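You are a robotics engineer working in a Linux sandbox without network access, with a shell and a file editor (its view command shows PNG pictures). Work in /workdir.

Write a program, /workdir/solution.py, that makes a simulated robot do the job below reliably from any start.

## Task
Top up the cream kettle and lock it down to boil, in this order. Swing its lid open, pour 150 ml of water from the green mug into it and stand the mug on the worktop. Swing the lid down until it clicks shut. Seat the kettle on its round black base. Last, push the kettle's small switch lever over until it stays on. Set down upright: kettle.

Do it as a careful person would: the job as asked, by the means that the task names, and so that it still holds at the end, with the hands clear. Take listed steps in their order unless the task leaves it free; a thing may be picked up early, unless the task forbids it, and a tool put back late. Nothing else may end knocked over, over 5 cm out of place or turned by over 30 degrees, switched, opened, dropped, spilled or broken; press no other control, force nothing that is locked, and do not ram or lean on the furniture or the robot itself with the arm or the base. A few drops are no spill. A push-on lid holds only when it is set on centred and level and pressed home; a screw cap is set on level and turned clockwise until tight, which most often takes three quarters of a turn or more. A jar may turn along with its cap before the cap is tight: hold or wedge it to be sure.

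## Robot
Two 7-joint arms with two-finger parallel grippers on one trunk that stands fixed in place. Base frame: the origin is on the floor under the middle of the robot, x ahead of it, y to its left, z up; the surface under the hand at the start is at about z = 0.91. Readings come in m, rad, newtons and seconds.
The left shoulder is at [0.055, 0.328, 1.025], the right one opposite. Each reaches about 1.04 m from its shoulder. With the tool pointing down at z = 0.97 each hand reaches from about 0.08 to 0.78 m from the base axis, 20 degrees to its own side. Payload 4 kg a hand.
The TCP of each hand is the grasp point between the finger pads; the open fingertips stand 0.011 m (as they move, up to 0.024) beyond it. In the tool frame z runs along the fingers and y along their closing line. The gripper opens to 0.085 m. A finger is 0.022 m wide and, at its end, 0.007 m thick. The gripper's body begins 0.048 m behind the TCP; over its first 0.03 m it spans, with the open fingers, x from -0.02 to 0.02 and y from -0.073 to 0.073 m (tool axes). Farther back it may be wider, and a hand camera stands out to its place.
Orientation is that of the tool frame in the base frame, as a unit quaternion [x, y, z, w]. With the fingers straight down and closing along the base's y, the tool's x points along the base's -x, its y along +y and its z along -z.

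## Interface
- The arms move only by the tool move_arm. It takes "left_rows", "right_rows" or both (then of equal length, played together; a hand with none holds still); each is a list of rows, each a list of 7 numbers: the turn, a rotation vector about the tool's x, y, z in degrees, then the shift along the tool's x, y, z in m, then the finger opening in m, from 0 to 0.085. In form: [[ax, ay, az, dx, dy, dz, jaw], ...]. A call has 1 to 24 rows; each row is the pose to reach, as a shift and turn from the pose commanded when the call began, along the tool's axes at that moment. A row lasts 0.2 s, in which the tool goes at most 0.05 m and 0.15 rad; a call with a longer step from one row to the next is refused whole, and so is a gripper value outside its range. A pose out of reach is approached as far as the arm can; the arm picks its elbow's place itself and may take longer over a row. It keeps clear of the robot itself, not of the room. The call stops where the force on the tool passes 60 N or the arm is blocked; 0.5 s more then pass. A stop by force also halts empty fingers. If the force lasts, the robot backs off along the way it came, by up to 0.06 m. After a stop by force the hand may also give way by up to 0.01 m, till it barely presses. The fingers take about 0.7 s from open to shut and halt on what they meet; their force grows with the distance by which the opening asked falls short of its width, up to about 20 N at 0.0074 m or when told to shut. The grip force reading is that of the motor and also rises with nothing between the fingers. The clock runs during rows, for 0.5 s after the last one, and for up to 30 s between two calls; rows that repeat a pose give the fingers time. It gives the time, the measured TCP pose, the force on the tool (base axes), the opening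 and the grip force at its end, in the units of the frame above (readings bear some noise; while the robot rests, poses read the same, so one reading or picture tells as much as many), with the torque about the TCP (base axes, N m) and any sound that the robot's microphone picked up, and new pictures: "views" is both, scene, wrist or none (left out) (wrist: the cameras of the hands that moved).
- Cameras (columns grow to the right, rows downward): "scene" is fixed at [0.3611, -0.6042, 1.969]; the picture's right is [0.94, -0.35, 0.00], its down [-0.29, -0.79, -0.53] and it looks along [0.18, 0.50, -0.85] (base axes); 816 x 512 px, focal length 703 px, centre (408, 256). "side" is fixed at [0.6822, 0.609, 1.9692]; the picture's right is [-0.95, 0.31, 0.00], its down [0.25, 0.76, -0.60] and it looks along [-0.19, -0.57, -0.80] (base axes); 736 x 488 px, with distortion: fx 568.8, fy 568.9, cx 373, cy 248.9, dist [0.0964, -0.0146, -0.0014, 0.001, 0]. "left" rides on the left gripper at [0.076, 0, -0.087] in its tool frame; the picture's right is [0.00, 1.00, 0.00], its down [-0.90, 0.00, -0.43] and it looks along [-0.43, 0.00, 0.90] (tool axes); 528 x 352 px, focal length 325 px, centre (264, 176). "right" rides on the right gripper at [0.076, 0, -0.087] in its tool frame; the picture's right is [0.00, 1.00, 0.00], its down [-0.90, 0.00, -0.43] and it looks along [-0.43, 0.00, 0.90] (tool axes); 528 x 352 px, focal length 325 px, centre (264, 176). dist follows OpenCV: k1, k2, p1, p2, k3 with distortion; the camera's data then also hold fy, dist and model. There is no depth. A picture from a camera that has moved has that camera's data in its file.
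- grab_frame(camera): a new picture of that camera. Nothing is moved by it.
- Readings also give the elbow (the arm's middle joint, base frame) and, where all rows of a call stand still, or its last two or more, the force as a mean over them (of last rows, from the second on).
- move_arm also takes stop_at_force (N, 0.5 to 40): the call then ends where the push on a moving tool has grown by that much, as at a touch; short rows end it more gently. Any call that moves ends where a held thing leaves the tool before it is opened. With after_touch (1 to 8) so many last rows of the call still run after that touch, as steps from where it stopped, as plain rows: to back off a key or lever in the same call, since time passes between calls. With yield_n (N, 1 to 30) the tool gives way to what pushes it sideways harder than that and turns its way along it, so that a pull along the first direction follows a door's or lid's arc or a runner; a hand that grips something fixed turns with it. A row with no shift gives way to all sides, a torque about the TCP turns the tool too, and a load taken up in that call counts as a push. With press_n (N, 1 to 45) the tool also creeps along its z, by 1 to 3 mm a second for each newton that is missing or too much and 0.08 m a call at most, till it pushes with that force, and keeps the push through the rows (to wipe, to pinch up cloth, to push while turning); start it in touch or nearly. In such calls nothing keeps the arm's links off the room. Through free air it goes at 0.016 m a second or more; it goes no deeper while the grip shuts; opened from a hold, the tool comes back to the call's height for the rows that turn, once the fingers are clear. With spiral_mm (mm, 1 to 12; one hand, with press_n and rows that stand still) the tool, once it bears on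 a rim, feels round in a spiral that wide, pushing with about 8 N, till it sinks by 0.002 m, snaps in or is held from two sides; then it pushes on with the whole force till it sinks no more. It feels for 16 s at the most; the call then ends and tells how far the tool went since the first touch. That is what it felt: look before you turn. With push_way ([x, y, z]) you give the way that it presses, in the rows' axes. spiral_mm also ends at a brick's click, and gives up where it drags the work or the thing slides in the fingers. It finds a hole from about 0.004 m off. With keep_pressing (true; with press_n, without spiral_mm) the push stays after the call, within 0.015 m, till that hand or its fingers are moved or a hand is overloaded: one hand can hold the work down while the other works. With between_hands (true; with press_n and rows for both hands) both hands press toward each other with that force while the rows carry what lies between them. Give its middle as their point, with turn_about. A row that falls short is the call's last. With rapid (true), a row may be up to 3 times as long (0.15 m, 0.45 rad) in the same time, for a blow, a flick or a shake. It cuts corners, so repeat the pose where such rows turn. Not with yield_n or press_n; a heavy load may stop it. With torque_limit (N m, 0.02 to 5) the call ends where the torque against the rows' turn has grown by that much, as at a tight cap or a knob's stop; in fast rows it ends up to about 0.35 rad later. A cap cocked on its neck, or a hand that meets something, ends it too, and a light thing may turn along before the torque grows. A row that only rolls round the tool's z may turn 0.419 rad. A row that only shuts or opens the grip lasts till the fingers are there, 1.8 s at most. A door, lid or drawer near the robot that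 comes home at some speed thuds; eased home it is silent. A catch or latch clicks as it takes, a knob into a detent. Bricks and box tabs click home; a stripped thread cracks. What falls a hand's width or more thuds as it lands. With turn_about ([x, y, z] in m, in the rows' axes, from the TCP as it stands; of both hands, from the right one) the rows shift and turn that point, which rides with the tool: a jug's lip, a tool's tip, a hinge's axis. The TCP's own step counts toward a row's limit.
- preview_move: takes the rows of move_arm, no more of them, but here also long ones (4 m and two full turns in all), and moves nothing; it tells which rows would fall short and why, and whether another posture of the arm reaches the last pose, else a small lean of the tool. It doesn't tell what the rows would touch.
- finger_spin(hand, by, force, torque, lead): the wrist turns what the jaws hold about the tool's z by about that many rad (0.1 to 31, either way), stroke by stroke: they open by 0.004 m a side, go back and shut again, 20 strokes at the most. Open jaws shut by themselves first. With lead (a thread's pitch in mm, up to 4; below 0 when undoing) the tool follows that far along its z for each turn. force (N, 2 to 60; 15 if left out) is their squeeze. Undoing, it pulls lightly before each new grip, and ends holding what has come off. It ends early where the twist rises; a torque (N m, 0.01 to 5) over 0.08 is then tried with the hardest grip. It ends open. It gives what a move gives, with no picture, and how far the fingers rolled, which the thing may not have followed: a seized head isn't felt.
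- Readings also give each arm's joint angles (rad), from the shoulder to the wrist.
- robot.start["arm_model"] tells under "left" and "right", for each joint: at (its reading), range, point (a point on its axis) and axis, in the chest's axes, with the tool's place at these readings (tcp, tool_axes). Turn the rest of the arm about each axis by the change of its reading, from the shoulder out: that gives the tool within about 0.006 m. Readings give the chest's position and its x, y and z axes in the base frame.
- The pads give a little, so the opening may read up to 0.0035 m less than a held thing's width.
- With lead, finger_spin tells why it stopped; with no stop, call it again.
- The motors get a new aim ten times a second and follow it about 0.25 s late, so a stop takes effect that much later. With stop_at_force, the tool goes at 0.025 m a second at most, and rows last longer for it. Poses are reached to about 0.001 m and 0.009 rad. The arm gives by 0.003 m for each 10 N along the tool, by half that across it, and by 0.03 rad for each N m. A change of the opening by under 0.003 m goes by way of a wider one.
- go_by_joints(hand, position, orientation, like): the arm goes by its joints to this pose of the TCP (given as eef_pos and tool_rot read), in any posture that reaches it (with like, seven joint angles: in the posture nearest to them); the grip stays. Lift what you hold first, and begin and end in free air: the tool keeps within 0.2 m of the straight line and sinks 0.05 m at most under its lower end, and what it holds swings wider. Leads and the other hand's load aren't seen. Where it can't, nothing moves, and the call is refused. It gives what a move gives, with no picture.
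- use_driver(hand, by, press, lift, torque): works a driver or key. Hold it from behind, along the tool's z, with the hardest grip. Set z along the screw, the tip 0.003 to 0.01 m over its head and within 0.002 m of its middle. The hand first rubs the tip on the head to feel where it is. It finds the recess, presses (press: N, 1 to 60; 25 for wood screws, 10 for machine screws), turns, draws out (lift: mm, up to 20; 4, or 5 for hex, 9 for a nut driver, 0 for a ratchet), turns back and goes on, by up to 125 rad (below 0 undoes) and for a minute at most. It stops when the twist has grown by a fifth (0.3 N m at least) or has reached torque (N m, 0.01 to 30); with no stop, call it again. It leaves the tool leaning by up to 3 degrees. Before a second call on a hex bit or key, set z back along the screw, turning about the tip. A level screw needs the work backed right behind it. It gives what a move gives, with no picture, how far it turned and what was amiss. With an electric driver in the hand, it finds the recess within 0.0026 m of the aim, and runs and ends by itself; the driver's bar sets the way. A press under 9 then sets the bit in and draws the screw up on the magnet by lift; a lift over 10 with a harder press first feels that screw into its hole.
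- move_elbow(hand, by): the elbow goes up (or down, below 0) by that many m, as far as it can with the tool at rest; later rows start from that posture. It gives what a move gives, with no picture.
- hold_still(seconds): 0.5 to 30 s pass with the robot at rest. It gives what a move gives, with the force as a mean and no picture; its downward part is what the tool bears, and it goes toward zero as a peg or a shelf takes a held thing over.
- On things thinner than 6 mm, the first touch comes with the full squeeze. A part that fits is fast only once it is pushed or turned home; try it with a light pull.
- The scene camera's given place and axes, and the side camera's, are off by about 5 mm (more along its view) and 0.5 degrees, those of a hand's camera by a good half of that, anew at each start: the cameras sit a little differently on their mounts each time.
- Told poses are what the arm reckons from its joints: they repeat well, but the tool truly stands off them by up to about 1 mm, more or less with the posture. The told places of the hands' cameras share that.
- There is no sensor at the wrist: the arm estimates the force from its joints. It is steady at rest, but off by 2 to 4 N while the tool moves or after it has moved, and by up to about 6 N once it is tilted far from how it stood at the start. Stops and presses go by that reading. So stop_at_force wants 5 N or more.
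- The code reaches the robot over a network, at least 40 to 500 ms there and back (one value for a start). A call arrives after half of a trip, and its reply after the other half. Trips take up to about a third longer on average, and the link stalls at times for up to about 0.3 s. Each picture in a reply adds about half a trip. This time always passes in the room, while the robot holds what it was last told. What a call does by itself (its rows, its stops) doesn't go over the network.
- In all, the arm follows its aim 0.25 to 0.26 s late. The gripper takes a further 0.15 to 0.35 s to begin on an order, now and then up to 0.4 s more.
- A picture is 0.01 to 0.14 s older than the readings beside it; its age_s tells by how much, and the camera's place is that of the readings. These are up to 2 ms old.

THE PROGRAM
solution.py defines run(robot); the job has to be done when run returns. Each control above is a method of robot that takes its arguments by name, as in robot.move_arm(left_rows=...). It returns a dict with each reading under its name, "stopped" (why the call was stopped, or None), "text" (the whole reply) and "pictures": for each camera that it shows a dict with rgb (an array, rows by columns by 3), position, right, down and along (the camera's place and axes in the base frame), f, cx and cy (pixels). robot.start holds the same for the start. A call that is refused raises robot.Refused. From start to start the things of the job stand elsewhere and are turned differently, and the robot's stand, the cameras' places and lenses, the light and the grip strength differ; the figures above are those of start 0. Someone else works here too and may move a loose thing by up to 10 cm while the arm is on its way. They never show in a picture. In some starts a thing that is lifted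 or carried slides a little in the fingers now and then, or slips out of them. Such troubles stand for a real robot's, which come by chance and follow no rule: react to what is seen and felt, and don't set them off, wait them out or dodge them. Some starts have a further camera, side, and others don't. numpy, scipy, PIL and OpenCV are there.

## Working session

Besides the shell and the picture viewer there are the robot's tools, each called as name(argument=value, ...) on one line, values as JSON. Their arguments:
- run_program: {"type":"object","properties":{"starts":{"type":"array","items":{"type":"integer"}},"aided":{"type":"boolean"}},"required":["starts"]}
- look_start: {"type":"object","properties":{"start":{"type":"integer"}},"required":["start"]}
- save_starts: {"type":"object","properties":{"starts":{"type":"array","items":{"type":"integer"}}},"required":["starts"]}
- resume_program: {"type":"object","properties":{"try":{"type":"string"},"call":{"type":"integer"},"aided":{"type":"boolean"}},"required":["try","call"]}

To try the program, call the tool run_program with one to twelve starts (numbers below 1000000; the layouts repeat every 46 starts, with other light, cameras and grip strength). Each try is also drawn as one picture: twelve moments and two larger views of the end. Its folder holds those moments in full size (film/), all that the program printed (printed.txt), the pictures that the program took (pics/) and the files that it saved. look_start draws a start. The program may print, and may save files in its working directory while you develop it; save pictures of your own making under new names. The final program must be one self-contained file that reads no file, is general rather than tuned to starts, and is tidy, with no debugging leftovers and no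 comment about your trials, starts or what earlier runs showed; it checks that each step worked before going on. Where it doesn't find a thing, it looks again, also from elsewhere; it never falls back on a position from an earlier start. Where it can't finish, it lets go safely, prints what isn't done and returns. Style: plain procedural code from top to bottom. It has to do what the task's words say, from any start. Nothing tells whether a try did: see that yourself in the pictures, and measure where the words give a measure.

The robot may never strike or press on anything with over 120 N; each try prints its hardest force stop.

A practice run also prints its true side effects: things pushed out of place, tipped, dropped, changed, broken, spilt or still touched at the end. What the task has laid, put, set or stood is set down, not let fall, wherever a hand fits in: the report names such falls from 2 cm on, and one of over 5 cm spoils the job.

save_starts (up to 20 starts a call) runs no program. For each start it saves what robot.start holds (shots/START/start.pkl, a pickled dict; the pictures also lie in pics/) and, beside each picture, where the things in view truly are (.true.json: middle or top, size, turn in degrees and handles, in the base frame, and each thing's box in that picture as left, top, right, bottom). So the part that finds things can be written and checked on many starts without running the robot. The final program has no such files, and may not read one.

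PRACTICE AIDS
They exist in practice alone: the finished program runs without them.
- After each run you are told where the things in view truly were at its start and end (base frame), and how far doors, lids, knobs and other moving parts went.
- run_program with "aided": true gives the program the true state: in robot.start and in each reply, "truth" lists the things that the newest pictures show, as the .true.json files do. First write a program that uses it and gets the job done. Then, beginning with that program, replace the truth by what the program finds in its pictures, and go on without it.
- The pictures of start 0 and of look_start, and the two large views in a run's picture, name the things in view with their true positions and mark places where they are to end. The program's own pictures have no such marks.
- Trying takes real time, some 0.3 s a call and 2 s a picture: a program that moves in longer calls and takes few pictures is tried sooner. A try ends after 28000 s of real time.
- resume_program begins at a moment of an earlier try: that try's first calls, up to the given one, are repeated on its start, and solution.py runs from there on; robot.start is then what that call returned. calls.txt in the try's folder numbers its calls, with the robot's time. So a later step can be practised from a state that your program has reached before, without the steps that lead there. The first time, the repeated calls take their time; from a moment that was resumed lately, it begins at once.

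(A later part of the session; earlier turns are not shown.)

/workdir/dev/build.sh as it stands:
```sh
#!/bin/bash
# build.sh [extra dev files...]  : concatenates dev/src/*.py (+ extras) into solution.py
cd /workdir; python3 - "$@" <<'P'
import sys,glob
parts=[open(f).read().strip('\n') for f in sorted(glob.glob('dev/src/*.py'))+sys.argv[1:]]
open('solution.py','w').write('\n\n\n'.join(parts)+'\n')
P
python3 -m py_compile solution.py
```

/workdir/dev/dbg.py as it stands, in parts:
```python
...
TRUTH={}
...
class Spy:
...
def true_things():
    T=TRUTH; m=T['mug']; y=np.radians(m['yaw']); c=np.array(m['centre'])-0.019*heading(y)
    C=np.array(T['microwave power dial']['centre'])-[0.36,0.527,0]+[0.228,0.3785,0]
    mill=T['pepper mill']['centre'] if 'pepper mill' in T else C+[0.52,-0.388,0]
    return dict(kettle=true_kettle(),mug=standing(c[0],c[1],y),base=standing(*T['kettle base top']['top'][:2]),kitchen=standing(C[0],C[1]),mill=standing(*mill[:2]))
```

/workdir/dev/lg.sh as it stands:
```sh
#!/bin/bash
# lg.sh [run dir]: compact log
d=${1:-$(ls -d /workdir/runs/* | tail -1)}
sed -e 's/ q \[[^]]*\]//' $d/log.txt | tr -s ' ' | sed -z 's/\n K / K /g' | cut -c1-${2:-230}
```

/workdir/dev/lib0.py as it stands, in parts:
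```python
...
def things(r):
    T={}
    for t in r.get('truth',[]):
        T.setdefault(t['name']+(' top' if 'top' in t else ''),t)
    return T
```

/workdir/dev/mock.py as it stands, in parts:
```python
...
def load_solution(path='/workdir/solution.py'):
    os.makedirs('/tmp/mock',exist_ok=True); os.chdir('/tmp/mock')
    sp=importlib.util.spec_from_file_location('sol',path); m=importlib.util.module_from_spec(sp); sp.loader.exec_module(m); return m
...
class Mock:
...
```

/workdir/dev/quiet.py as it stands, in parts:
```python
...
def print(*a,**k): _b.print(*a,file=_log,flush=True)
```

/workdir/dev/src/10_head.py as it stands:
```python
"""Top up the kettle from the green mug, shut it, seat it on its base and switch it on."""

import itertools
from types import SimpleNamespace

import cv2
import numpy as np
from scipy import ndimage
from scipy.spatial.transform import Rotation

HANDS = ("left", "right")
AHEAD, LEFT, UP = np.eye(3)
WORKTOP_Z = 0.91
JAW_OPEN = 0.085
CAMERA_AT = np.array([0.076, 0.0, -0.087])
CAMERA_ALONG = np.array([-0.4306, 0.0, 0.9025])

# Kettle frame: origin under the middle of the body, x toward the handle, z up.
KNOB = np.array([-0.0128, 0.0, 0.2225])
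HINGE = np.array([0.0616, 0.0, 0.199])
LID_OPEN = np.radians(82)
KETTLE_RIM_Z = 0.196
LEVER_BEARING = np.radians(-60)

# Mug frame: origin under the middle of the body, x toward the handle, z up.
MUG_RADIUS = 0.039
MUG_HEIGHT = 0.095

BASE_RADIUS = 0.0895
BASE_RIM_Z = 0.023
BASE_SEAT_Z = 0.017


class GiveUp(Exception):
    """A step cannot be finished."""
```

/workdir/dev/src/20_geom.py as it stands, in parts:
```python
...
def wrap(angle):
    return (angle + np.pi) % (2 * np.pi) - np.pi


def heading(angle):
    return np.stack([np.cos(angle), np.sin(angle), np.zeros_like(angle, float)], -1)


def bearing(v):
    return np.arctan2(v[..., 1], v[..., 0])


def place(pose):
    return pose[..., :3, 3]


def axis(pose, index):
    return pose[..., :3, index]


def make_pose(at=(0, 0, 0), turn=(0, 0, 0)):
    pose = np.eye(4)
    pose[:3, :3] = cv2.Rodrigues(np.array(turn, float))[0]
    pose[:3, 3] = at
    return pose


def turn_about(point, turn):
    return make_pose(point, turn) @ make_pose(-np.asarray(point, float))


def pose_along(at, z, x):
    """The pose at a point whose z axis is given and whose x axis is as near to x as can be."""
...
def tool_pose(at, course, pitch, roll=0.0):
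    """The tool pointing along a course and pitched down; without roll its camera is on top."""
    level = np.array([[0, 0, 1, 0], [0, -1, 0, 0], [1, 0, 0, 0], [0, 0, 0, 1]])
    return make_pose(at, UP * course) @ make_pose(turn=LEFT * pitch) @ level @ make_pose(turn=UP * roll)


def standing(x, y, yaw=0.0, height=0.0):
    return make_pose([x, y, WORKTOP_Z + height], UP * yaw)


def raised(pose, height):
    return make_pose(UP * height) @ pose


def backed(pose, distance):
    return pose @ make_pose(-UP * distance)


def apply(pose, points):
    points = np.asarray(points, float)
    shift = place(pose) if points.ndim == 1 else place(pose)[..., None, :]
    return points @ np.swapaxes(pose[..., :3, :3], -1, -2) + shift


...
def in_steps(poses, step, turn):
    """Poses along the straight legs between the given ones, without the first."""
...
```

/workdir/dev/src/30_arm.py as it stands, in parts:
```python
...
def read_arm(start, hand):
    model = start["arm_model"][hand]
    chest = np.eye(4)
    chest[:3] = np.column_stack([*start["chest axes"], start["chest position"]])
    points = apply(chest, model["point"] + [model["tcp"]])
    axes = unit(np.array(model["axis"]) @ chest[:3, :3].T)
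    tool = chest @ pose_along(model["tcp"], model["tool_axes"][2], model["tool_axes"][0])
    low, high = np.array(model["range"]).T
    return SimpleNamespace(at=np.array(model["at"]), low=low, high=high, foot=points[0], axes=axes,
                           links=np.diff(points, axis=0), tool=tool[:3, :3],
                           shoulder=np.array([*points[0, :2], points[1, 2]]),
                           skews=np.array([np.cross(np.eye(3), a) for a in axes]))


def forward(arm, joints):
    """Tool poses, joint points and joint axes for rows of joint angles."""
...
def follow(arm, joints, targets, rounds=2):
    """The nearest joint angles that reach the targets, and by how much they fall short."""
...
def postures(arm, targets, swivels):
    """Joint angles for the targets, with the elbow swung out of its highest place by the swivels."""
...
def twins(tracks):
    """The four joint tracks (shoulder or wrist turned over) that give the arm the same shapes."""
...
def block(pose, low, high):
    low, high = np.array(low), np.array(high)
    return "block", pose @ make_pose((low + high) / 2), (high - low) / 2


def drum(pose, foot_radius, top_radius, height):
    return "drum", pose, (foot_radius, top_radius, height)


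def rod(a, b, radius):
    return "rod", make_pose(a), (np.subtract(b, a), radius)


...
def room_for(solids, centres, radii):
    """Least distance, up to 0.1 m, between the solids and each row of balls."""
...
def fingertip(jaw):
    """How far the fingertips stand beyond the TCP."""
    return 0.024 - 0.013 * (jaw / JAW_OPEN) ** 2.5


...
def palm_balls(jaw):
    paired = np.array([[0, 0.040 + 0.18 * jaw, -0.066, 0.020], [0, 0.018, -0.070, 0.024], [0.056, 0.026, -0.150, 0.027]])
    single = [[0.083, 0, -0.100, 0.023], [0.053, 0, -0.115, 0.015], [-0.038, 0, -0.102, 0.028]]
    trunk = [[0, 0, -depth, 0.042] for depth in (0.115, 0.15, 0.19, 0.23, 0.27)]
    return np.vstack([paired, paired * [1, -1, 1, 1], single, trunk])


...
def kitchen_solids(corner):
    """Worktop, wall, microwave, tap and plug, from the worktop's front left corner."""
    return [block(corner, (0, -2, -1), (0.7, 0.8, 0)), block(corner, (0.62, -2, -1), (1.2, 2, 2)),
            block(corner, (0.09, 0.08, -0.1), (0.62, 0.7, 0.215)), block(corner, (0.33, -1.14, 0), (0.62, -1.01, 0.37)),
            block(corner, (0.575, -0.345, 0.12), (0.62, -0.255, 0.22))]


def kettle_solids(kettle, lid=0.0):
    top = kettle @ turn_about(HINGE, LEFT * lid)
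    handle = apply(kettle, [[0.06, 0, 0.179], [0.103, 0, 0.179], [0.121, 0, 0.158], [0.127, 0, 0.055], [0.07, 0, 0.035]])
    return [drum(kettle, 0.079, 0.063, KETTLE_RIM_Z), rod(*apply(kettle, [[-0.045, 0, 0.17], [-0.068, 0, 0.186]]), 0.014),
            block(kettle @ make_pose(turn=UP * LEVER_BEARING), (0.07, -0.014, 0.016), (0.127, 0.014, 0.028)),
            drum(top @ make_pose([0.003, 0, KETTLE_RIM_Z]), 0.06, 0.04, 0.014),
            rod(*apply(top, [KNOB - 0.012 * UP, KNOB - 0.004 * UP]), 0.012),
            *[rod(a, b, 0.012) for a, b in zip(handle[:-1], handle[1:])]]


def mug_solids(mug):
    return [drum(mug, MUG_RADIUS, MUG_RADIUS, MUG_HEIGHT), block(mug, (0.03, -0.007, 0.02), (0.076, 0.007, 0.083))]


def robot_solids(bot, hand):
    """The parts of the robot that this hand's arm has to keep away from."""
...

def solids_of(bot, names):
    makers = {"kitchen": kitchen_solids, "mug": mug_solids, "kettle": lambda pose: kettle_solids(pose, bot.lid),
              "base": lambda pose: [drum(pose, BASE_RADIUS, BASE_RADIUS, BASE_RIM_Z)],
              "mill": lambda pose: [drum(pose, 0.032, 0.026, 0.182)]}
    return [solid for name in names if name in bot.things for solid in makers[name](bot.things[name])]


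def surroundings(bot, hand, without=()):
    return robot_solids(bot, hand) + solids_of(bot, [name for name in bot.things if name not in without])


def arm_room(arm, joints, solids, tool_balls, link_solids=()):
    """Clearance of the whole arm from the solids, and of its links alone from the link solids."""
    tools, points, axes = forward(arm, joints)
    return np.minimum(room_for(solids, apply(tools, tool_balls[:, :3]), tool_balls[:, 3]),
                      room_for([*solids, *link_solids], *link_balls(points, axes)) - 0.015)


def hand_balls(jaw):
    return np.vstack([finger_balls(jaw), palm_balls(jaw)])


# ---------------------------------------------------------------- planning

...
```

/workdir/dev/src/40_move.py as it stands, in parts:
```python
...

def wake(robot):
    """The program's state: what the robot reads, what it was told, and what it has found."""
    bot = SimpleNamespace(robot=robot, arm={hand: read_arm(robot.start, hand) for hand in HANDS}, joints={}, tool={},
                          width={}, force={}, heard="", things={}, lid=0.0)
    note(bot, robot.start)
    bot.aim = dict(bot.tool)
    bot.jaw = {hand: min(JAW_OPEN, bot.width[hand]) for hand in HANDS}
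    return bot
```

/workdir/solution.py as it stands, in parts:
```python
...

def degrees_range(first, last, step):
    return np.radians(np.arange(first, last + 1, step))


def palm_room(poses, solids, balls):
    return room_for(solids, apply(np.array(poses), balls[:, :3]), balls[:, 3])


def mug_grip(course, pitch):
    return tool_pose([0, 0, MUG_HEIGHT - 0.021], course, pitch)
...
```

```bash
cd /workdir; python3 - <<'P'
s=open('dev/src/30_arm.py').read()
a=s.index("# ---------------------------------------------------------------- planning")
s=s[:a]+'''# ---------------------------------------------------------------- judging paths

def rate(bot, hand, plans, solids, jaw, link_solids=(), load_solids=()):
    """Add to each plan's cost (infinite where it can't be done) and give it the joint angles to begin with.

    A plan's path is a list of tool poses; its load is the balls, in the tool frame, of what the hand carries.
    """
    if not plans:
        return plans
    arm, balls = bot.arm[hand], hand_balls(jaw)
    swivels = np.radians([0, -30, 30, -60, 60])
    legs = np.swapaxes(np.repeat([plan.path for plan in plans], len(swivels), 0), 0, 1)
    joints = postures(arm, legs[0], np.tile(swivels, len(plans)))
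    steps = [legs[0], *in_steps(legs, 0.05, 0.25)]
    tracks = np.zeros((len(steps), len(joints), 7))
    room = np.full(len(joints), 0.1)
    alive = np.arange(len(joints))
    for i, targets in enumerate(steps):
        joints, miss = follow(arm, joints, targets[alive], 2 if i else 3)
        tracks[i, alive] = joints
        room[alive] = np.minimum(room[alive], arm_room(arm, joints, solids, balls, link_solids))
        if load_solids:
            loads = np.array([plan.load for plan in plans])[alive // len(swivels)]
            centres = apply(targets[alive], loads[..., :3])
            room[alive] = np.minimum(room[alive], room_for(load_solids, centres, loads[0, :, 3]))
        good = (miss < 0.002) & (room[alive] > 0.008)
        joints, alive = joints[good], alive[good]
        if not len(alive):
            return []
    tracks = twins(tracks[:, alive])
    slack = np.minimum(tracks - arm.low, arm.high - tracks).min(1) / [2.5, 1, 2.5, 1, 2.5, 1, 2.5]
    costs = (2 * np.exp(-slack / 0.15).sum(-1) + 3 * np.exp(-room[alive] / 0.02)
             + 0.1 * np.abs(np.diff(tracks, axis=1)).max(-1).sum(1)
             + 0.15 * np.abs(tracks[:, 0] - bot.joints[hand]).max(-1))
    costs[slack.min(-1) < 0.04] = np.inf
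    rated = {}
    for column in np.argsort(-costs.min(0)):
        twin, number = costs[:, column].argmin(), alive[column] // len(swivels)
        if np.isfinite(costs[twin, column]):
            rated[number] = changed(plans[number], hand=hand, jaw=jaw, joints=tracks[twin, 0, column],
                                    cost=plans[number].cost + costs[twin, column])
    return list(rated.values())


def joint_route(arm, start, goal, solids, balls):
    """The shortest chain of joint angles to the goal that keeps the arm clear of the solids, or None."""
    ends = arm_room(arm, np.array([start, goal]), solids, balls)

    def clear(joints):
        away = np.abs(joints[:, None] - [start, goal]).max(-1)
        return arm_room(arm, joints, solids, balls) > np.minimum(0.04, (ends - 0.004 + 0.06 * away).min(1))

    line = np.linspace(start, goal, 6)
    tools = forward(arm, line)[0]
    shifts = itertools.product((0, -0.1), (0, -0.1, 0.1), (0, 0.06, 0.14, 0.25), (0, 0.08))
    targets = np.vstack([make_pose(shift) @ backed(tools, back) for *shift, back in shifts])
    stops = follow(arm, np.tile(line, (len(targets) // len(line), 1)), targets, 5)[0]
    stops = np.vstack([stops, stops + np.random.default_rng(0).normal(0, 0.3, stops.shape)])
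    stops = stops[clear(stops) & (stops > arm.low + 0.1).all(1) & (stops < arm.high - 0.1).all(1)]
    stops = np.vstack([start, goal, stops])
    to_goal = np.abs(stops - goal).max(1) + 0.25 * (np.arange(len(stops)) != 1)
    queue, reached, checks = [(0, 0, [0])], set(), 0
    while queue and checks < 1500:
        _, length, way = heapq.heappop(queue)
        if way[-1] in reached:
            continue
        checks += 1
        a, b = stops[way[-2:][0]], stops[way[-1]]
        if not clear(np.linspace(a, b, int(np.abs(b - a).max() / 0.04) + 2)).all():
            continue
        if way[-1] == 1:
            return list(stops[way[1:]])
        reached.add(way[-1])
        lengths = length + 0.25 + np.abs(stops - b).max(1) + 0.1 * np.linalg.norm(stops - b, axis=1)
        for stop in set(range(len(stops))) - reached:
            heapq.heappush(queue, (lengths[stop] + to_goal[stop], lengths[stop], way + [stop]))
    return None
'''
s=s.replace('''    low, high = np.array(model["range"]).T
''','''    low, high = np.array(model["range"]).T
    low[3] = max(low[3], 0.25)
''')
s=s.replace('''def solids_of(bot, names):
    makers = {"kitchen": kitchen_solids, "mug": mug_solids, "kettle": lambda pose: kettle_solids(pose, bot.lid),
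              "base": lambda pose: [drum(pose, BASE_RADIUS, BASE_RADIUS, BASE_RIM_Z)],
              "mill": lambda pose: [drum(pose, 0.032, 0.026, 0.182)]}
    return [solid for name in names if name in bot.things for solid in makers[name](bot.things[name])]


def surroundings(bot, hand, without=()):
    return robot_solids(bot, hand) + solids_of(bot, [name for name in bot.things if name not in without])
''','''def things_solids(bot, *without):
    """All that stands above the worktop, but for the things named."""
    makers = {"kitchen": kitchen_solids, "mug": mug_solids, "kettle": lambda pose: kettle_solids(pose, bot.lid),
              "base": lambda pose: [drum(pose, BASE_RADIUS, BASE_RADIUS, BASE_RIM_Z)],
              "mill": lambda pose: [drum(pose, 0.032, 0.026, 0.182)]}
    return [solid for name, pose in bot.things.items() if name not in without for solid in makers[name](pose)]


def surroundings(bot, hand, *without):
    """What an arm has to keep clear of; until the kitchen is found, that is all below the kettle's height."""
    if "kitchen" in bot.things:
        ground = block(bot.things["kitchen"], (0, -2, -1), (0.7, 0.8, 0))
    else:
        ground = block(standing(0.25, 0), (0, -2, -1), (1, 2, 0.23))
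    return robot_solids(bot, hand) + things_solids(bot, *without) + [ground]
''')
s=s.replace('''    """Worktop, wall, microwave, tap and plug, from the worktop's front left corner."""
    return [block(corner, (0, -2, -1), (0.7, 0.8, 0)), block(corner, (0.62, -2, -1), (1.2, 2, 2)),
            block(corner, (0.09, 0.08, -0.1), (0.62, 0.7, 0.215)), block(corner, (0.33, -1.14, 0), (0.62, -1.01, 0.37)),
            block(corner, (0.575, -0.345, 0.12), (0.62, -0.255, 0.22))]
''','''    """Wall, microwave, tap and plug, from the worktop's front left corner."""
    return [block(corner, (0.62, -2, -1), (1.2, 2, 2)), block(corner, (0.09, 0.08, -0.1), (0.62, 0.7, 0.215)),
            block(corner, (0.33, -1.14, 0), (0.62, -1.01, 0.37)),
            block(corner, (0.575, -0.345, 0.12), (0.62, -0.255, 0.22))]
''')
a=s.index("def kettle_solids"); b=s.index("def mug_solids")
s=s[:a]+'''def lid_pose(kettle, lid):
    return kettle @ turn_about(HINGE, LEFT * lid)


def lid_solids(kettle, lid):
    top = lid_pose(kettle, lid)
    return [drum(top @ make_pose([0.003, 0, KETTLE_RIM_Z]), 0.06, 0.04, 0.014),
            rod(*apply(top, [KNOB - 0.012 * UP, KNOB - 0.004 * UP]), 0.012)]


def kettle_solids(kettle, lid):
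    handle = apply(kettle, KETTLE_HANDLE[[0, 1, 2, 3, 5]])
    spout = apply(kettle, [[-0.045, 0, 0.17], [-0.068, 0, 0.186]])
    return [drum(kettle, 0.079, 0.063, KETTLE_RIM_Z), rod(*spout, 0.014), *lid_solids(kettle, lid),
            block(kettle @ make_pose(turn=UP * LEVER_BEARING), (0.07, -0.014, 0.016), (0.127, 0.014, 0.028)),
            *[rod(a, b, 0.012) for a, b in zip(handle[:-1], handle[1:])]]


'''+s[b:]
open('dev/src/30_arm.py','w').write(s)
s=open('dev/src/10_head.py').read()
s=s.replace("import itertools","import heapq\nimport itertools")
s=s.replace("LEVER_BEARING = np.radians(-60)\n","""KETTLE_HANDLE = np.array([[0.060, 0, 0.179], [0.100, 0, 0.180], [0.121, 0, 0.160],
                          [0.127, 0, 0.065], [0.105, 0, 0.043], [0.076, 0, 0.036]])
LEVER_BEARING = np.radians(-60)
LEVER_PIVOT = np.array([0.072, 0.0, 0.022])
LEVER_PADDLE = np.array([0.116, 0.0, 0.026])
LEVER_ON = np.radians(14)
""")
s=s.replace('''class GiveUp(Exception):
    """A step cannot be finished."""''','''class Setback(Exception):
    """A step did not work out this time."""


def changed(record, **fields):
    return SimpleNamespace(**{**vars(record), **fields})''')
open('dev/src/10_head.py','w').write(s)
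s=open('dev/src/20_geom.py').read()
s=s.replace('''def place(pose):''','''def degrees_range(first, last, step):
    return np.radians(np.arange(first, last + 1, step))


def yaw_of(pose):
    return bearing(axis(pose, 0))


def place(pose):''')
open('dev/src/20_geom.py','w').write(s)
P
cat > dev/src/60_plan.py <<'P'
# ---------------------------------------------------------------- ways to do each step
# A grip is a tool pose in the frame of the thing that is gripped. Each planner gives the plans that one hand
# can carry out; a path begins with a far and a near place to look from, followed by the grip.

def new_plan(path, cost=0.0, **details):
    return SimpleNamespace(path=path, cost=cost, **details)


def cheapest(plans):
    return min(plans, key=lambda plan: plan.cost, default=new_plan([], np.inf))


def best_plan(bot, planner, *arguments, **things):
    """The cheapest plan of either hand, the other one resting, if the things named stood as given."""
    plans = []
    for hand in HANDS:
        supposed = changed(bot, things={**bot.things, **things}, joints={**bot.rest, hand: bot.joints[hand]})
        plans += planner(supposed, hand, *arguments)
    return cheapest(plans)


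def way_in(pose, distance):
    return [raised(backed(pose, distance + 0.03), 0.06), backed(pose, distance), pose]


def hand_fits(poses, solids, balls, room):
    return room_for(solids, apply(np.array(poses), balls[:, :3]), balls[:, 3]).min() > room


def in_tool(grip, centres, radii):
    return np.column_stack([apply(np.linalg.inv(grip), centres), radii])


def kettle_load(grip):
    foot = 0.056 * heading(degrees_range(0, 315, 45)) + 0.022 * UP
    others = [[0, 0, 0.08], [0, 0, 0.15], [-0.06, 0, 0.185], [0.12, 0, 0.06], [0.12, 0, 0.11], [0.115, 0, 0.165]]
    lever = 0.108 * heading(LEVER_BEARING) + 0.022 * UP
    return in_tool(grip, np.vstack([foot, others, lever]), [0.026] * 8 + [0.076, 0.072] + [0.024] * 5)


def mug_load(grip):
    ring = 0.026 * heading(degrees_range(0, 300, 60))
    centres = np.vstack([ring + 0.012 * UP, ring + 0.083 * UP, [[0, 0, 0.048], [0.055, 0, 0.04], [0.055, 0, 0.065]]])
    return in_tool(grip, centres, [0.016] * 12 + [0.041, 0.022, 0.022])


def plan_lid(bot, hand, first, last):
    """Swing the lid by its knob, which pivots between the finger pads, from one angle to the other."""
    kettle, angles = bot.things["kettle"], np.linspace(first, last, 13)
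    plans = []
    for course, shut, opened in itertools.product(degrees_range(0, 330, 30), (64, 90, 116), (64, 90, 116)):
        pitches = np.radians(np.interp(angles, [0, LID_OPEN], [shut, opened]))
        arc = [lid_pose(kettle, angle) @ backed(tool_pose(KNOB, course, pitch), 0.0155)
               for angle, pitch in zip(angles, pitches)]
        plans.append(new_plan(way_in(arc[0], 0.05) + arc[1:] + [backed(arc[-1], 0.06)], 0.3 * abs(np.sin(course))))
    solids = surroundings(bot, hand, "kettle")
    return rate(bot, hand, plans, solids, 0.045, kettle_solids(kettle, LID_OPEN))


def plan_slide(bot, hand, goal):
    """Slide and turn the kettle on the worktop, holding the top of its handle."""
    kettle = bot.things["kettle"]
    short_way = wrap(yaw_of(goal) - yaw_of(kettle))
    turns = [turn for turn in short_way + 2 * np.pi * np.array([-1, 0, 1]) if abs(turn) < np.radians(220)]
    plans = []
    for turn, pitch, lean, roll in itertools.product(turns, (55, 80, 105), (-40, -20, 0, 20, 40), (0, np.pi)):
        grip = make_pose([0.092, 0, 0.181], AHEAD * np.radians(lean)) @ tool_pose(0 * UP, np.pi, np.radians(pitch), roll)
        way = [make_pose(place(kettle) + share * (place(goal) - place(kettle)), UP * (yaw_of(kettle) + share * turn)) @ grip
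               for share in np.linspace(0, 1, 11)]
        plans.append(new_plan(way_in(way[0], 0.07) + way[1:] + [backed(way[-1], 0.07)],
                              abs(lean) / 80 + abs(pitch - 80) / 100, load=kettle_load(grip)))
    return rate(bot, hand, plans, surroundings(bot, hand, "kettle"), 0.05, (), things_solids(bot, "kettle"))


def mug_grip(course, pitch):
    return tool_pose([0, 0, np.interp(pitch, np.radians([20, 50]), [0.060, 0.074])], course, pitch)


def pouring_pose(kettle, direction, lip_bearing, tilt):
    """The mug tipped in a direction over the lip that lies at a bearing from its handle.

    Both its lip and its foot stay low over the kettle's mouth, since a slow trickle runs down its outside.
    """
    tilts = np.radians([0, 25, 45, 60, 72])
    ahead = np.interp(tilt, tilts, [0.010, 0.014, 0.019, 0.017, 0.019])
    foot = np.interp(tilt, tilts, [0.030, 0.018, 0.007, 0.008, 0.009])
    lip = apply(kettle, UP * (KETTLE_RIM_Z + foot + MUG_HEIGHT * np.cos(tilt))) + ahead * heading(direction)
    return (make_pose(lip, UP * direction) @ make_pose(turn=LEFT * tilt)
            @ make_pose([-MUG_RADIUS, 0, -MUG_HEIGHT], -UP * lip_bearing))


def plan_pour(bot, hand):
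    """Take the mug round its body and tip it into the open kettle, over a part of the lip that is free of fingers."""
    mug, kettle = bot.things["mug"], bot.things["kettle"]
    open_kettle = kettle_solids(kettle, LID_OPEN)
    solids = surroundings(bot, hand, "mug", "kettle") + open_kettle
    picks, tips = [], []
    for pitch in np.radians([20, 35, 50]):
        for course in degrees_range(-180, 165, 15):
            held = mug @ mug_grip(course, pitch)
            if hand_fits([backed(held, back) for back in (0, 0.02, 0.04, 0.06)], mug_solids(mug)[1:],
                         hand_balls(JAW_OPEN), 0.005):
                picks.append(new_plan(way_in(held, 0.085) + [raised(held, 0.226)], course=course, pitch=pitch))
        for lid_side, side in itertools.product(degrees_range(-90, 90, 15), np.radians([-55, -40, -20, 0, 20, 40, 55])):
            direction = yaw_of(kettle) + lid_side
            path = [pouring_pose(kettle, direction, side, tilt) @ mug_grip(0, pitch)
                    for tilt in np.radians([80, 60, 45, 25, 0])]
            tips.append(new_plan(path, direction=direction, side=side, pitch=pitch))
    plans = []
    for pick, tip in itertools.product(*(rate(bot, hand, part, solids, JAW_OPEN) for part in (picks, tips))):
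        lip = pick.course + tip.side
        if pick.pitch == tip.pitch and abs(wrap(lip)) > np.radians(69):
            swing = abs(wrap(tip.direction - lip - yaw_of(mug)))
            plans.append((pick.cost + tip.cost + 0.3 * swing, pick, tip))
    plans = [new_plan(pick.path + tip.path[::-1], 0.5 * pick.pitch, grip=mug_grip(pick.course, pick.pitch),
                      load=mug_load(mug_grip(pick.course, pick.pitch)), direction=tip.direction, lip=pick.course + tip.side)
             for _, pick, tip in sorted(plans, key=lambda pair: pair[0])[:80]]
    return rate(bot, hand, plans, solids, JAW_OPEN, (), things_solids(bot, "mug", "kettle") + lid_solids(kettle, LID_OPEN))


def plan_press(bot, hand):
    """Push the lever's paddle down with the tips of the shut fingers."""
    kettle = bot.things["kettle"]
    lever = kettle @ make_pose(turn=UP * LEVER_BEARING)
    plans = []
    for aside, pitch in itertools.product(degrees_range(-90, 90, 30), np.radians([35, 50, 65])):
        tip = tool_pose(LEVER_PADDLE, np.pi + aside, pitch)
        touch = lever @ tip @ make_pose([0.011, 0, -fingertip(0)])
        near = raised(backed(touch, 0.03), 0.015)
        path = [raised(backed(near, 0.05), 0.05), near, raised(touch, 0.012), touch]
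        if hand_fits(path, kettle_solids(kettle, 0), palm_balls(0), 0.012):
            plans.append(new_plan(path, 0.2 * abs(aside) + abs(pitch - np.radians(50))))
    return rate(bot, hand, plans, surroundings(bot, hand, "kettle", "base"), 0, kettle_solids(kettle, 0))


def hook_grip(side, roll):
    """Both fingers through the handle, to be spread; rolled, they bear against the handle's top and the body."""
    return make_pose([0.091, 0.005 * side, 0.110], LEFT * roll) @ pose_along(0 * UP, side * LEFT, AHEAD)


def seat_pose(bot, yaw):
    return standing(*place(bot.things["base"])[:2], yaw, BASE_SEAT_Z)


def lever_costs(bot):
    """For each way that the kettle may face on its base, how hard the lever is to reach."""
    return {yaw: best_plan(bot, plan_press, kettle=seat_pose(bot, yaw)).cost for yaw in degrees_range(0, 340, 20)}


def plan_carry(bot, hand, levers):
    """Carry the kettle by its handle to the base, and turn it so that the lever can be reached there."""
    kettle = bot.things["kettle"]
    plans = []
    for side, (yaw, lever_cost), height in itertools.product((-1, 1), levers.items(), (0.05, 0.125)):
        if np.isfinite(lever_cost) and abs(wrap(yaw - yaw_of(kettle))) < np.radians(150):
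            slack, bearing_grip = hook_grip(side, 0), raised(hook_grip(side, HOOK_ROLL), HOOK_RISE)
            seat = seat_pose(bot, yaw)
            stations = [raised(kettle, height), raised(seat, height - BASE_SEAT_Z)]
            path = (way_in(kettle @ slack, 0.06) + [station @ bearing_grip for station in stations]
                    + way_in(seat @ slack, 0.06)[::-1])
            plans.append(new_plan(path, 0.5 * lever_cost + 4 * height, side=side, yaw=yaw, height=height,
                                  load=kettle_load(bearing_grip)))
    return rate(bot, hand, plans, surroundings(bot, hand, "kettle"), 0.06, (), things_solids(bot, "kettle", "base"))
P
sed -i 's/^LEVER_ON = .*/&\nHOOK_ROLL = np.radians(12)\nHOOK_RISE = 0.012/' dev/src/10_head.py
cat dev/e3.py; dev/lg.sh runs/007_start0 250 | tail -22
```

```text
def k6(tag=''): dbg('      K',tag,show(true_kettle()))
def G_(*a,**k): assert glide(*a,**k),'glide'
def run(robot):
    bot=wake(Spy(robot)); bot.things=true_things(); robot=bot.robot
    K=bot.things['kettle']; k6()
    opts=[]
    for h in HANDS:
        for side in(1,-1):
            G=K@pose_along([0.085,0,0.179],side*LEFT,AHEAD); P=turn_about(place(G),axis(K,1)*0.7)@G
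            c,q,_=rate_paths(bot,h,[[backed(G,0.08),G,raised(P,0.03),raised(G,-0.07),raised(backed(G,0.08),-0.07)]],surroundings(bot,h,['kettle']),hand_balls(0.05))
            opts.append((c[0],h,side,q[0],G))
    c,h,side,q,G=min(opts,key=lambda o:o[0]); assert c<9,'plan'; print(round(c,1),h,end=' ')
    set_jaw(bot,h,0.05)
    assert go_to(bot,h,backed(G,0.08),q),'route'; k6()
    G_(bot,h,[G],views='wrist',speed=0.06); k6()
    set_jaw(bot,h,0); k6()
    for a,dz in[(10,0.004),(20,0.01),(20,0.03),(25,0.03),(30,0.03),(40,0.03)]:
        P=raised(turn_about(place(G),axis(K,1)*np.radians(a))@G,dz)
        G_(bot,h,[P],speed=0.025,spin=0.15); k6((a,dz))
    note(bot,robot.hold_still(seconds=5)); k6(); robot.grab_frame(camera='side'); robot.grab_frame(camera=h)
    G_(bot,h,[backed(P,0.05)],speed=0.05); k6(); G_(bot,h,[P],speed=0.05); k6()
    G_(bot,h,[raised(P,-0.02),G],speed=0.025,spin=0.25); k6()
    set_jaw(bot,h,0.05); G_(bot,h,[backed(G,0.08)]); k6()
    K=true_kettle(); G=K@pose_along([0.091,0,0.110],side*LEFT,AHEAD)
    G_(bot,h,[backed(G,0.08),G],0.06,views='wrist',speed=0.06); k6()
    set_jaw(bot,h,0.085); k6()
    for a,dz in[(5,0.005),(10,0.01),(15,0.02),(15,0.04),(20,0.04)]:
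        P=raised(turn_about(place(G),axis(K,1)*np.radians(a))@G,dz)
        G_(bot,h,[P],speed=0.025,spin=0.15); k6((a,dz))
    note(bot,robot.hold_still(seconds=5)); k6(); robot.grab_frame(camera='side'); robot.grab_frame(camera=h)
    G_(bot,h,[backed(P,0.05)],speed=0.05); k6(); G_(bot,h,[P],speed=0.05); k6()
 #10 17.7 mo r [0.5196, -0.1755, 1.0894] F [-1.5, -3.9, 0.2] T [-0.15, -0.06, -0.39] w 0.0288 19.7 the right upper arm leant on something, up to 49 N stopped in row 3 (right hand): the arm was blocked (upper arm on something outside); the commanded p
 #11 18.8 mo r [0.5202, -0.1775, 1.0893] F [-2.0, -2.8, 1.5] T [-0.26, -0.09, -0.21] w 0.0288 19.7 the right upper arm leant on something, up to 64 N stopped in row 3 (right hand): the arm was blocked (upper arm on something outside); the commanded p
 #12 20.1 mo r [0.5209, -0.1801, 1.089] F [-1.4, -3.4, -1.5] T [-0.02, -0.14, -0.21] w 0.0292 19.9 the right upper arm leant on something, up to 53 N stopped in row 4 (right hand): the arm was blocked (upper arm on something outside); the commanded p
 #13 25.8 ho l [0.3734, 0.3358, 1.1297] F [-0.55, -0.58, 1.59] T [0.02, -0.26, -0.06] w 0.0852 0.1 the right upper arm leant on something, up to 21 N
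 #13 25.8 ho r [0.5209, -0.1801, 1.089] F [-1.09, -3.16, -1.39] T [-0.07, -0.13, -0.21] w 0.0292 20.1 the right upper arm leant on something, up to 21 N K [ 0.6136 -0.1627 0.91 ] ypr [-173.4 0. 0. ]
 #16 27.6 mo r [0.5227, -0.1677, 1.0888] F [-0.5, -5.5, -4.2] T [0.08, -0.01, -0.39] w 0.0296 20.1 the right upper arm leant on something, up to 54 N stopped in row 3 (right hand): the arm was blocked (upper arm on something outside); the commanded p
 #17 28.6 mo r [0.5212, -0.1685, 1.0887] F [-0.6, -2.9, -2.3] T [0.04, 0.15, -0.06] w 0.0296 19.6 the right upper arm leant on something, up to 42 N stopped in row 2 (right hand): the arm was blocked (upper arm on something outside); the commanded po
 #18 29.7 mo r [0.5219, -0.1712, 1.0885] F [-2.2, -3.3, -3.6] T [0.01, 0.02, -0.35] w 0.0296 19.7 the right upper arm leant on something, up to 58 N stopped in row 2 (right hand): the arm was blocked (upper arm on something outside); the commanded po
 #19 31.0 mo set_jaw r [0.5234, -0.1719, 1.0915] F [-0.9, -3.0, -0.68] T [0.15, -0.21, -0.55] w 0.05 0.1 the right upper arm leant on something, up to 10 N
 #20 32.2 mo r [0.5224, -0.1876, 1.0967] F [0.5, -3.5, -0.3] T [0.3, -0.16, -0.35] w 0.05 0.1 the right upper arm leant on something, up to 68 N stopped in row 3 (right hand): the arm was blocked (upper arm on something outside); the commanded pose i
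 #21 33.3 mo r [0.5212, -0.189, 1.0933] F [0.1, -3.3, 2.0] T [0.06, -0.26, -0.38] w 0.06 0.0 the right upper arm leant on something, up to 64 N stopped in row 3 (right hand): the arm was blocked (upper arm on something outside); the commanded pose is
 #22 34.7 mo set_jaw r [0.5217, -0.1895, 1.0933] F [-0.19, -3.07, 1.58] T [0.15, -0.3, -0.44] w 0.0852 0.1 the right upper arm leant on something, up to 9 N K [ 0.6181 -0.1533 0.91 ] ypr [-173.6 0. 0. ]
 #23 36.0 mo r [0.522, -0.1861, 1.0904] F [-1.2, -4.1, 0.4] T [0.23, -0.28, -0.52] w 0.0852 0.0 the right upper arm leant on something, up to 67 N stopped in row 4 (right hand): the arm was blocked (upper arm on something outside); the commanded pose
 #24 37.2 mo r [0.5214, -0.1827, 1.0891] F [-1.2, -3.4, -0.3] T [0.35, -0.22, -0.53] w 0.0852 0.0 the right upper arm leant on something, up to 67 N stopped in row 3 (right hand): the arm was blocked (upper arm on something outside); the commanded po
 #25 38.4 mo r [0.5215, -0.1803, 1.0883] F [-1.2, -3.1, 0.8] T [0.28, -0.34, -0.51] w 0.0852 0.0 the right upper arm leant on something, up to 63 N stopped in row 3 (right hand): the arm was blocked (upper arm on something outside); the commanded pos
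 #26 39.7 mo r [0.5219, -0.1786, 1.088] F [-0.6, -3.8, 2.0] T [0.05, -0.25, -0.5] w 0.0852 0.0 the right upper arm leant on something, up to 63 N stopped in row 3 (right hand): the arm was blocked (upper arm on something outside); the commanded pose 
 #27 40.8 mo r [0.5217, -0.1765, 1.0896] F [0.0, -2.9, 0.5] T [0.19, -0.16, -0.31] w 0.0852 0.0 the right upper arm leant on something, up to 86 N stopped in row 3 (right hand): the arm was blocked (upper arm on something outside); the commanded pose
 #28 41.9 mo r [0.5212, -0.1748, 1.0896] F [0.5, -3.8, 2.5] T [-0.08, -0.23, -0.29] w 0.0852 0.1 the right upper arm leant on something, up to 60 N stopped in row 3 (right hand): the arm was blocked (upper arm on something outside); the commanded pos
 #29 47.6 ho l [0.3735, 0.3356, 1.1297] F [-0.18, -1.49, 0.86] T [0.11, -0.17, -0.2] w 0.0852 0.1 the right upper arm leant on something, up to 14 N
 #29 47.6 ho r [0.5211, -0.1748, 1.0896] F [0.45, -3.94, 2.27] T [0.0, -0.3, -0.3] w 0.0852 0.1 the right upper arm leant on something, up to 14 N K [ 0.6181 -0.1533 0.91 ] ypr [-173.6 0. 0. ]
 #32 50.2 mo r [0.5233, -0.1668, 1.0895] F [-1.6, -4.8, 2.8] T [-0.15, -0.31, -0.52] w 0.0852 0.1 the right upper arm leant on something, up to 85 N stopped in row 3 (right hand): the arm was blocked (upper arm on something outside); the commanded po
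 #33 51.4 mo r [0.5238, -0.1666, 1.0845] F [0.6, -4.8, 3.8] T [-0.24, -0.26, -0.14] w 0.0852 0.0 the right upper arm leant on something, up to 54 N stopped in row 3 (right hand): the arm was blocked (upper arm on something outside); the commanded pos
```

```bash
cd /workdir; dev/lg.sh runs/008_start20 200 | tail -12 | sed 's/ T \[[^]]*\]//'
```

```text
 #18 40.5 mo G_ r [0.59, -0.2612, 1.0896] F [-1.1, -1.7, 5.5] w 0.0508 0.0 K [ 0.7068 -0.22 0.91 ] ypr [160.6 0. 0. ]
 #19 43.9 mo G_ r [0.6204, -0.1896, 1.0195] F [-0.6, -1.0, 6.0] w 0.0607 0.1 K [ 0.7068 -0.22 0.91 ] ypr [160.6 0. 0. ]
 #20 45.4 mo set_jaw r [0.6207, -0.1901, 1.0201] F [0.25, -0.79, 6.88] w 0.0848 0.0 K [ 0.7068 -0.22 0.91 ] ypr [160.6 0. 0. ]
 #21 46.7 mo G_ r [0.6214, -0.1903, 1.0236] F [2.4, -1.4, 2.0] w 0.0855 0.1 K (5, 0.005) [ 0.7052 -0.2193 0.91 ] ypr [160.7 0. 0. ]
 #22 48.1 mo G_ r [0.62, -0.1898, 1.0278] F [-2.0, -0.9, -4.7] w 0.0853 0.0 K (10, 0.01) [ 0.7044 -0.2192 0.91 ] ypr [159.8 0. 0. ]
 #23 49.5 mo G_ r [0.6209, -0.19, 1.037] F [-1.6, -2.6, -8.0] w 0.084 0.1 K (15, 0.02) [ 0.7117 -0.2201 0.92 ] ypr [160.8 3.2 -0.2]
 #24 51.2 mo G_ r [0.6214, -0.1902, 1.0575] F [-1.0, -1.9, -10.8] w 0.084 0.0 K (15, 0.04) [ 0.7117 -0.2203 0.9406] ypr [161. 2.9 -0.1]
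 #25 52.6 mo G_ r [0.6212, -0.1897, 1.0568] F [-1.0, -3.0, -9.6] w 0.084 0.0 K (20, 0.04) [ 0.7207 -0.2239 0.9483] ypr [160.6 7.9 0.2]
 #26 58.3 ho l [0.3744, 0.3352, 1.1295] F [-0.77, 0.39, -1.78] w 0.0853 0.1
 #26 58.3 ho r [0.6212, -0.1897, 1.0568] F [-1.57, -3.1, -9.88] w 0.084 0.0 K [ 0.7205 -0.2239 0.9482] ypr [160.4 7.8 0.1]
 #29 60.9 mo G_ r [0.6039, -0.2368, 1.0571] F [0.5, -0.6, -9.1] w 0.084 0.2 K [ 0.7043 -0.27 0.9491] ypr [160.6 8.2 -0.3]
 #30 62.7 mo G_ r [0.6213, -0.1893, 1.0565] F [-2.3, -1.8, -8.5] w 0.084 0.1 K [ 0.721 -0.2236 0.9482] ypr [159.5 8. -0.7]
```

```bash
cd /workdir; cat > dev/t_plan.py <<'P'
import sys,time; sys.path.insert(0,'/workdir/dev')
from mock import *
S=load_solution()
def bot_of(s):
    S.TRUTH.clear(); bot=S.wake(S.Spy(Mock(S,s))); bot.things=S.true_things(); bot.joints=dict(bot.rest); return bot
if __name__=='__main__':
  for s in map(int,sys.argv[1:]):
    bot=bot_of(s); T=bot.things; out=[]
    def tm(name,f):
        t=time.time(); r=f(); out.append(f"{name} {getattr(r,'hand','-')[0]} {getattr(r,'cost',0):.1f} ({time.time()-t:.1f})"); return r
    tm('lid',lambda:S.best_plan(bot,S.plan_lid,0,S.LID_OPEN)); p=tm('pour',lambda:S.best_plan(bot,S.plan_pour))
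    lv=tm('lev',lambda:S.lever_costs(bot)); tm('carry',lambda:S.best_plan(bot,S.plan_carry,lv))
    print(s,'K',S.place(T['kettle'])[:2].round(2),round(np.degrees(S.yaw_of(T['kettle']))),'M',S.place(T['mug'])[:2].round(2),round(np.degrees(S.yaw_of(T['mug']))),'B',S.place(T['base'])[:2].round(2),*out,''.join(str(min(9,int(c))) if np.isfinite(c) else '.' for c in lv.values()),flush=True)
P
python3 - <<'P'
s=open('/workdir/dev/src/40_move.py').read()
a=s.index("def wake")
s=s[:a]+'''def looking_at(target, course, pitch, distance, roll=0.0):
    """The tool pose whose camera looks at the target along a course, pitched down, from a distance."""
    pose = tool_pose(target, course, pitch - np.cos(roll) * np.arccos(CAMERA_ALONG[2]), roll)
    return pose @ make_pose(-CAMERA_AT - distance * CAMERA_ALONG)


def resting_joints(bot, hand):
    """A posture out of the other arm's way, from which the hand's camera sees the worktop before the robot."""
    side = 1 if hand == "right" else -1
    plans = [new_plan([looking_at([0.6, -0.06 * side, WORKTOP_Z], np.radians(course) * side, np.radians(pitch), 0.72)],
                      abs(course - 60) / 20 + abs(pitch - 48) / 10) for course in (50, 60) for pitch in (48, 54)]
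    return cheapest(rate(bot, hand, plans, surroundings(bot, hand), JAW_OPEN)).joints


'''+s[a:]
s=s.replace("    return bot\n","    bot.rest = {hand: resting_joints(bot, hand) for hand in HANDS}\n    return bot\n")
open('/workdir/dev/src/40_move.py','w').write(s)
P
dev/build.sh dev/dbg.py; export OMP_NUM_THREADS=1; python3 - <<'P'
import sys; sys.path.insert(0,'/workdir/dev')
from t_plan import *
for s in(0,1):
    b=bot_of(s)
    for h in S.HANDS: t,p,_=S.forward(b.arm[h],b.rest[h]); print(h,b.rest[h].round(2),S.place(t[0]).round(2),p[0,[3,5]].round(2).tolist())
P
(python3 dev/t_plan.py $(seq 0 17) > /tmp/a.txt &  python3 dev/t_plan.py $(seq 18 35) > /tmp/b.txt; wait); cat /tmp/a.txt /tmp/b.txt
```

```text
left [ 1.24 -0.65  1.45  1.28 -0.48  1.59  1.25] [0.41 0.44 1.34] [[-0.01, 0.57, 1.36], [0.26, 0.69, 1.46]]
right [ 1.24 -0.65  1.45  1.28 -0.48  1.59  1.25] [ 0.41 -0.44  1.34] [[-0.01, -0.57, 1.36], [0.26, -0.69, 1.46]]
left [ 1.24 -0.65  1.45  1.28 -0.48  1.59  1.25] [0.41 0.44 1.34] [[-0.01, 0.57, 1.36], [0.26, 0.69, 1.46]]
right [ 1.24 -0.65  1.45  1.28 -0.48  1.59  1.25] [ 0.41 -0.44  1.34] [[-0.01, -0.57, 1.36], [0.26, -0.69, 1.46]]
0 K [ 0.6  -0.15] -172 M [0.37 0.14] -122 B [0.57 0.24] lid r 0.5 (0.3) pour - inf (0.5) lev - 0.0 (0.9) carry r 3.2 (0.1) 00...2221100110000
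1 K [ 0.8  -0.29] -172 M [0.46 0.06] 60 B [0.78 0.17] lid - inf (0.2) pour - inf (0.4) lev - 0.0 (0.8) carry - inf (0.0) .......1100000000.
2 K [ 0.77 -0.38] 58 M [0.51 0.2 ] 46 B [0.77 0.14] lid - inf (0.2) pour - inf (0.5) lev - 0.0 (0.8) carry - inf (0.1) .......21110000000
3 K [ 0.49 -0.14] -86 M [0.51 0.1 ] 154 B [0.86 0.25] lid r 0.9 (0.3) pour l 2.9 (0.5) lev - 0.0 (0.7) carry - inf (0.0) ..........00000001
4 K [ 0.52 -0.25] 66 M [0.59 0.25] -121 B [0.83 0.06] lid - inf (0.2) pour - inf (0.5) lev - 0.0 (0.8) carry l 2.4 (0.1) 2......10000000000
5 K [ 0.56 -0.23] -149 M [0.59 0.02] -23 B [0.5  0.21] lid r 0.6 (0.3) pour - inf (0.5) lev - 0.0 (0.8) carry r 3.1 (0.2) 21..1...2110000001
6 K [ 0.48 -0.24] 111 M [0.34 0.2 ] -11 B [0.75 0.2 ] lid r 2.1 (0.3) pour - inf (0.5) lev - 0.0 (0.8) carry - inf (0.0) .......10000000002
7 K [ 0.49 -0.31] -110 M [0.38 0.02] -37 B [0.7  0.12] lid r 0.7 (0.3) pour l 3.7 (0.5) lev - 0.0 (0.8) carry - inf (0.1) 1.....211000000000
8 K [ 0.51 -0.33] 91 M [0.39 0.06] -153 B [0.74 0.22] lid r 1.4 (0.3) pour - inf (0.5) lev - 0.0 (0.8) carry - inf (0.0) .........100000000
9 K [ 0.57 -0.31] -178 M [0.46 0.17] 13 B [0.78 0.19] lid r 0.5 (0.3) pour - inf (0.4) lev - 0.0 (0.8) carry r 4.7 (0.1) .......21000000001
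10 K [ 0.61 -0.1 ] 74 M [0.43 0.18] 55 B [0.7  0.26] lid - inf (0.2) pour - inf (0.5) lev - 0.0 (0.8) carry r 3.2 (0.1) 0.......2000000000
11 K [ 0.52 -0.36] 91 M [ 0.35 -0.04] -71 B [0.68 0.25] lid r 1.1 (0.3) pour - inf (0.5) lev - 0.0 (0.8) carry - inf (0.0) 1.........10000000
12 K [ 0.53 -0.13] -79 M [0.55 0.07] 37 B [0.9  0.15] lid r 1.0 (0.3) pour r 2.9 (0.7) lev - 0.0 (0.7) carry - inf (0.0) ........100000001.
13 K [ 0.62 -0.27] -111 M [0.46 0.21] 132 B [0.64 0.  ] lid r 1.0 (0.3) pour r 4.8 (0.5) lev - 0.0 (0.8) carry l 1.8 (0.1) 0....1000000000000
14 K [ 0.56 -0.27] -47 M [0.51 0.21] -83 B [0.78 0.21] lid - inf (0.3) pour r 3.0 (0.6) lev - 0.0 (0.8) carry - inf (0.1) ........2000000001
15 K [ 0.58 -0.24] 60 M [0.44 0.04] 7 B [0.82 0.23] lid - inf (0.2) pour - inf (0.6) lev - 0.0 (0.8) carry - inf (0.0) .........100000001
16 K [ 0.58 -0.21] 130 M [0.27 0.1 ] 42 B [0.51 0.29] lid r 1.1 (0.3) pour - inf (0.5) lev - 0.0 (0.8) carry - inf (0.0) 002.4....210000000
17 K [ 0.62 -0.17] 164 M [0.55 0.18] -64 B [0.76 0.14] lid r 0.8 (0.3) pour - inf (0.5) lev - 0.0 (0.8) carry r 2.7 (0.1) 1......21111100000
18 K [ 0.81 -0.24] 171 M [0.54 0.01] 79 B [0.81 0.08] lid - inf (0.2) pour - inf (0.4) lev - 0.0 (0.7) carry - inf (0.0) .......000000001..
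19 K [ 0.51 -0.31] 51 M [0.52 0.02] -105 B [0.86 0.24] lid - inf (0.2) pour - inf (0.5) lev - 0.0 (0.7) carry - inf (0.1) .........200000001
20 K [ 0.7  -0.22] 156 M [0.34 0.31] 11 B [0.54 0.05] lid r 1.5 (0.2) pour - inf (0.4) lev - 0.0 (0.8) carry r 1.8 (0.1) 001.10000000000000
21 K [ 0.81 -0.21] -115 M [0.4  0.19] 57 B [0.69 0.21] lid - inf (0.2) pour - inf (0.4) lev - 0.0 (0.7) carry - inf (0.1) 0........100000000
22 K [ 0.79 -0.36] 120 M [0.4  0.02] 4 B [0.69 0.11] lid - inf (0.2) pour - inf (0.4) lev - 0.0 (0.8) carry - inf (0.1) 0.....110000000000
23 K [ 0.5  -0.22] 70 M [0.4  0.08] 165 B [0.72 0.19] lid - inf (0.3) pour - inf (0.5) lev - 0.0 (0.7) carry - inf (0.1) 0.........00000000
24 K [ 0.49 -0.25] 27 M [0.41 0.21] -14 B [0.69 0.08] lid - inf (0.2) pour r 4.7 (0.6) lev - 0.0 (0.8) carry - inf (0.0) ......110000000000
25 K [ 0.5  -0.21] -67 M [0.44 0.27] 15 B [0.91 0.08] lid r 1.0 (0.3) pour r 3.6 (0.6) lev - 0.0 (0.7) carry - inf (0.0) ........00000001..
26 K [ 0.63 -0.17] 99 M [0.32 0.31] 1 B [0.61 0.29] lid r 0.8 (0.3) pour - inf (0.5) lev - 0.0 (0.8) carry - inf (0.1) 01.......210000000
27 K [ 0.56 -0.29] -62 M [ 0.5  -0.01] 40 B [0.73 0.16] lid - inf (0.3) pour r 2.8 (0.6) lev - 0.0 (0.8) carry r 4.0 (0.1) .......10000001001
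28 K [ 0.7 -0.3] 31 M [0.51 0.12] 109 B [0.71 0.08] lid - inf (0.2) pour - inf (0.5) lev - 0.0 (0.8) carry - inf (0.0) ......100012100001
29 K [ 0.59 -0.02] -10 M [0.32 0.2 ] -74 B [0.69 0.28] lid - inf (0.3) pour r 2.9 (0.6) lev - 0.0 (0.8) carry r 3.0 (0.1) 1........200000000
30 K [ 0.64 -0.3 ] -118 M [0.34 0.29] -20 B [0.55 0.09] lid r 1.0 (0.3) pour - inf (0.4) lev - 0.0 (0.8) carry l 2.1 (0.1) 01..21101100000000
31 K [ 0.6  -0.19] 161 M [0.58 0.2 ] -137 B [0.8  0.12] lid r 0.7 (0.3) pour - inf (0.4) lev - 0.0 (0.8) carry r 2.2 (0.1) 1.......1111000000
32 K [ 0.46 -0.28] 132 M [0.57 0.09] 106 B [0.78 0.1 ] lid r 1.4 (0.3) pour - inf (0.4) lev - 0.0 (0.8) carry - inf (0.0) ......310001210001
33 K [ 0.48 -0.18] -22 M [0.59 0.29] 132 B [0.8  0.27] lid - inf (0.3) pour l 3.0 (0.6) lev - 0.0 (0.8) carry r 2.6 (0.1) .........111210001
34 K [ 0.48 -0.31] -76 M [0.41 0.19] 18 B [0.75 0.09] lid r 0.8 (0.3) pour r 3.3 (0.5) lev - 0.0 (0.8) carry - inf (0.0) .......10000000000
35 K [ 0.39 -0.35] 56 M [0.38 0.09] 20 B [0.64 0.07] lid r 3.9 (0.3) pour - inf (0.5) lev - 0.0 (0.8) carry - inf (0.1) .....2110001000000
```

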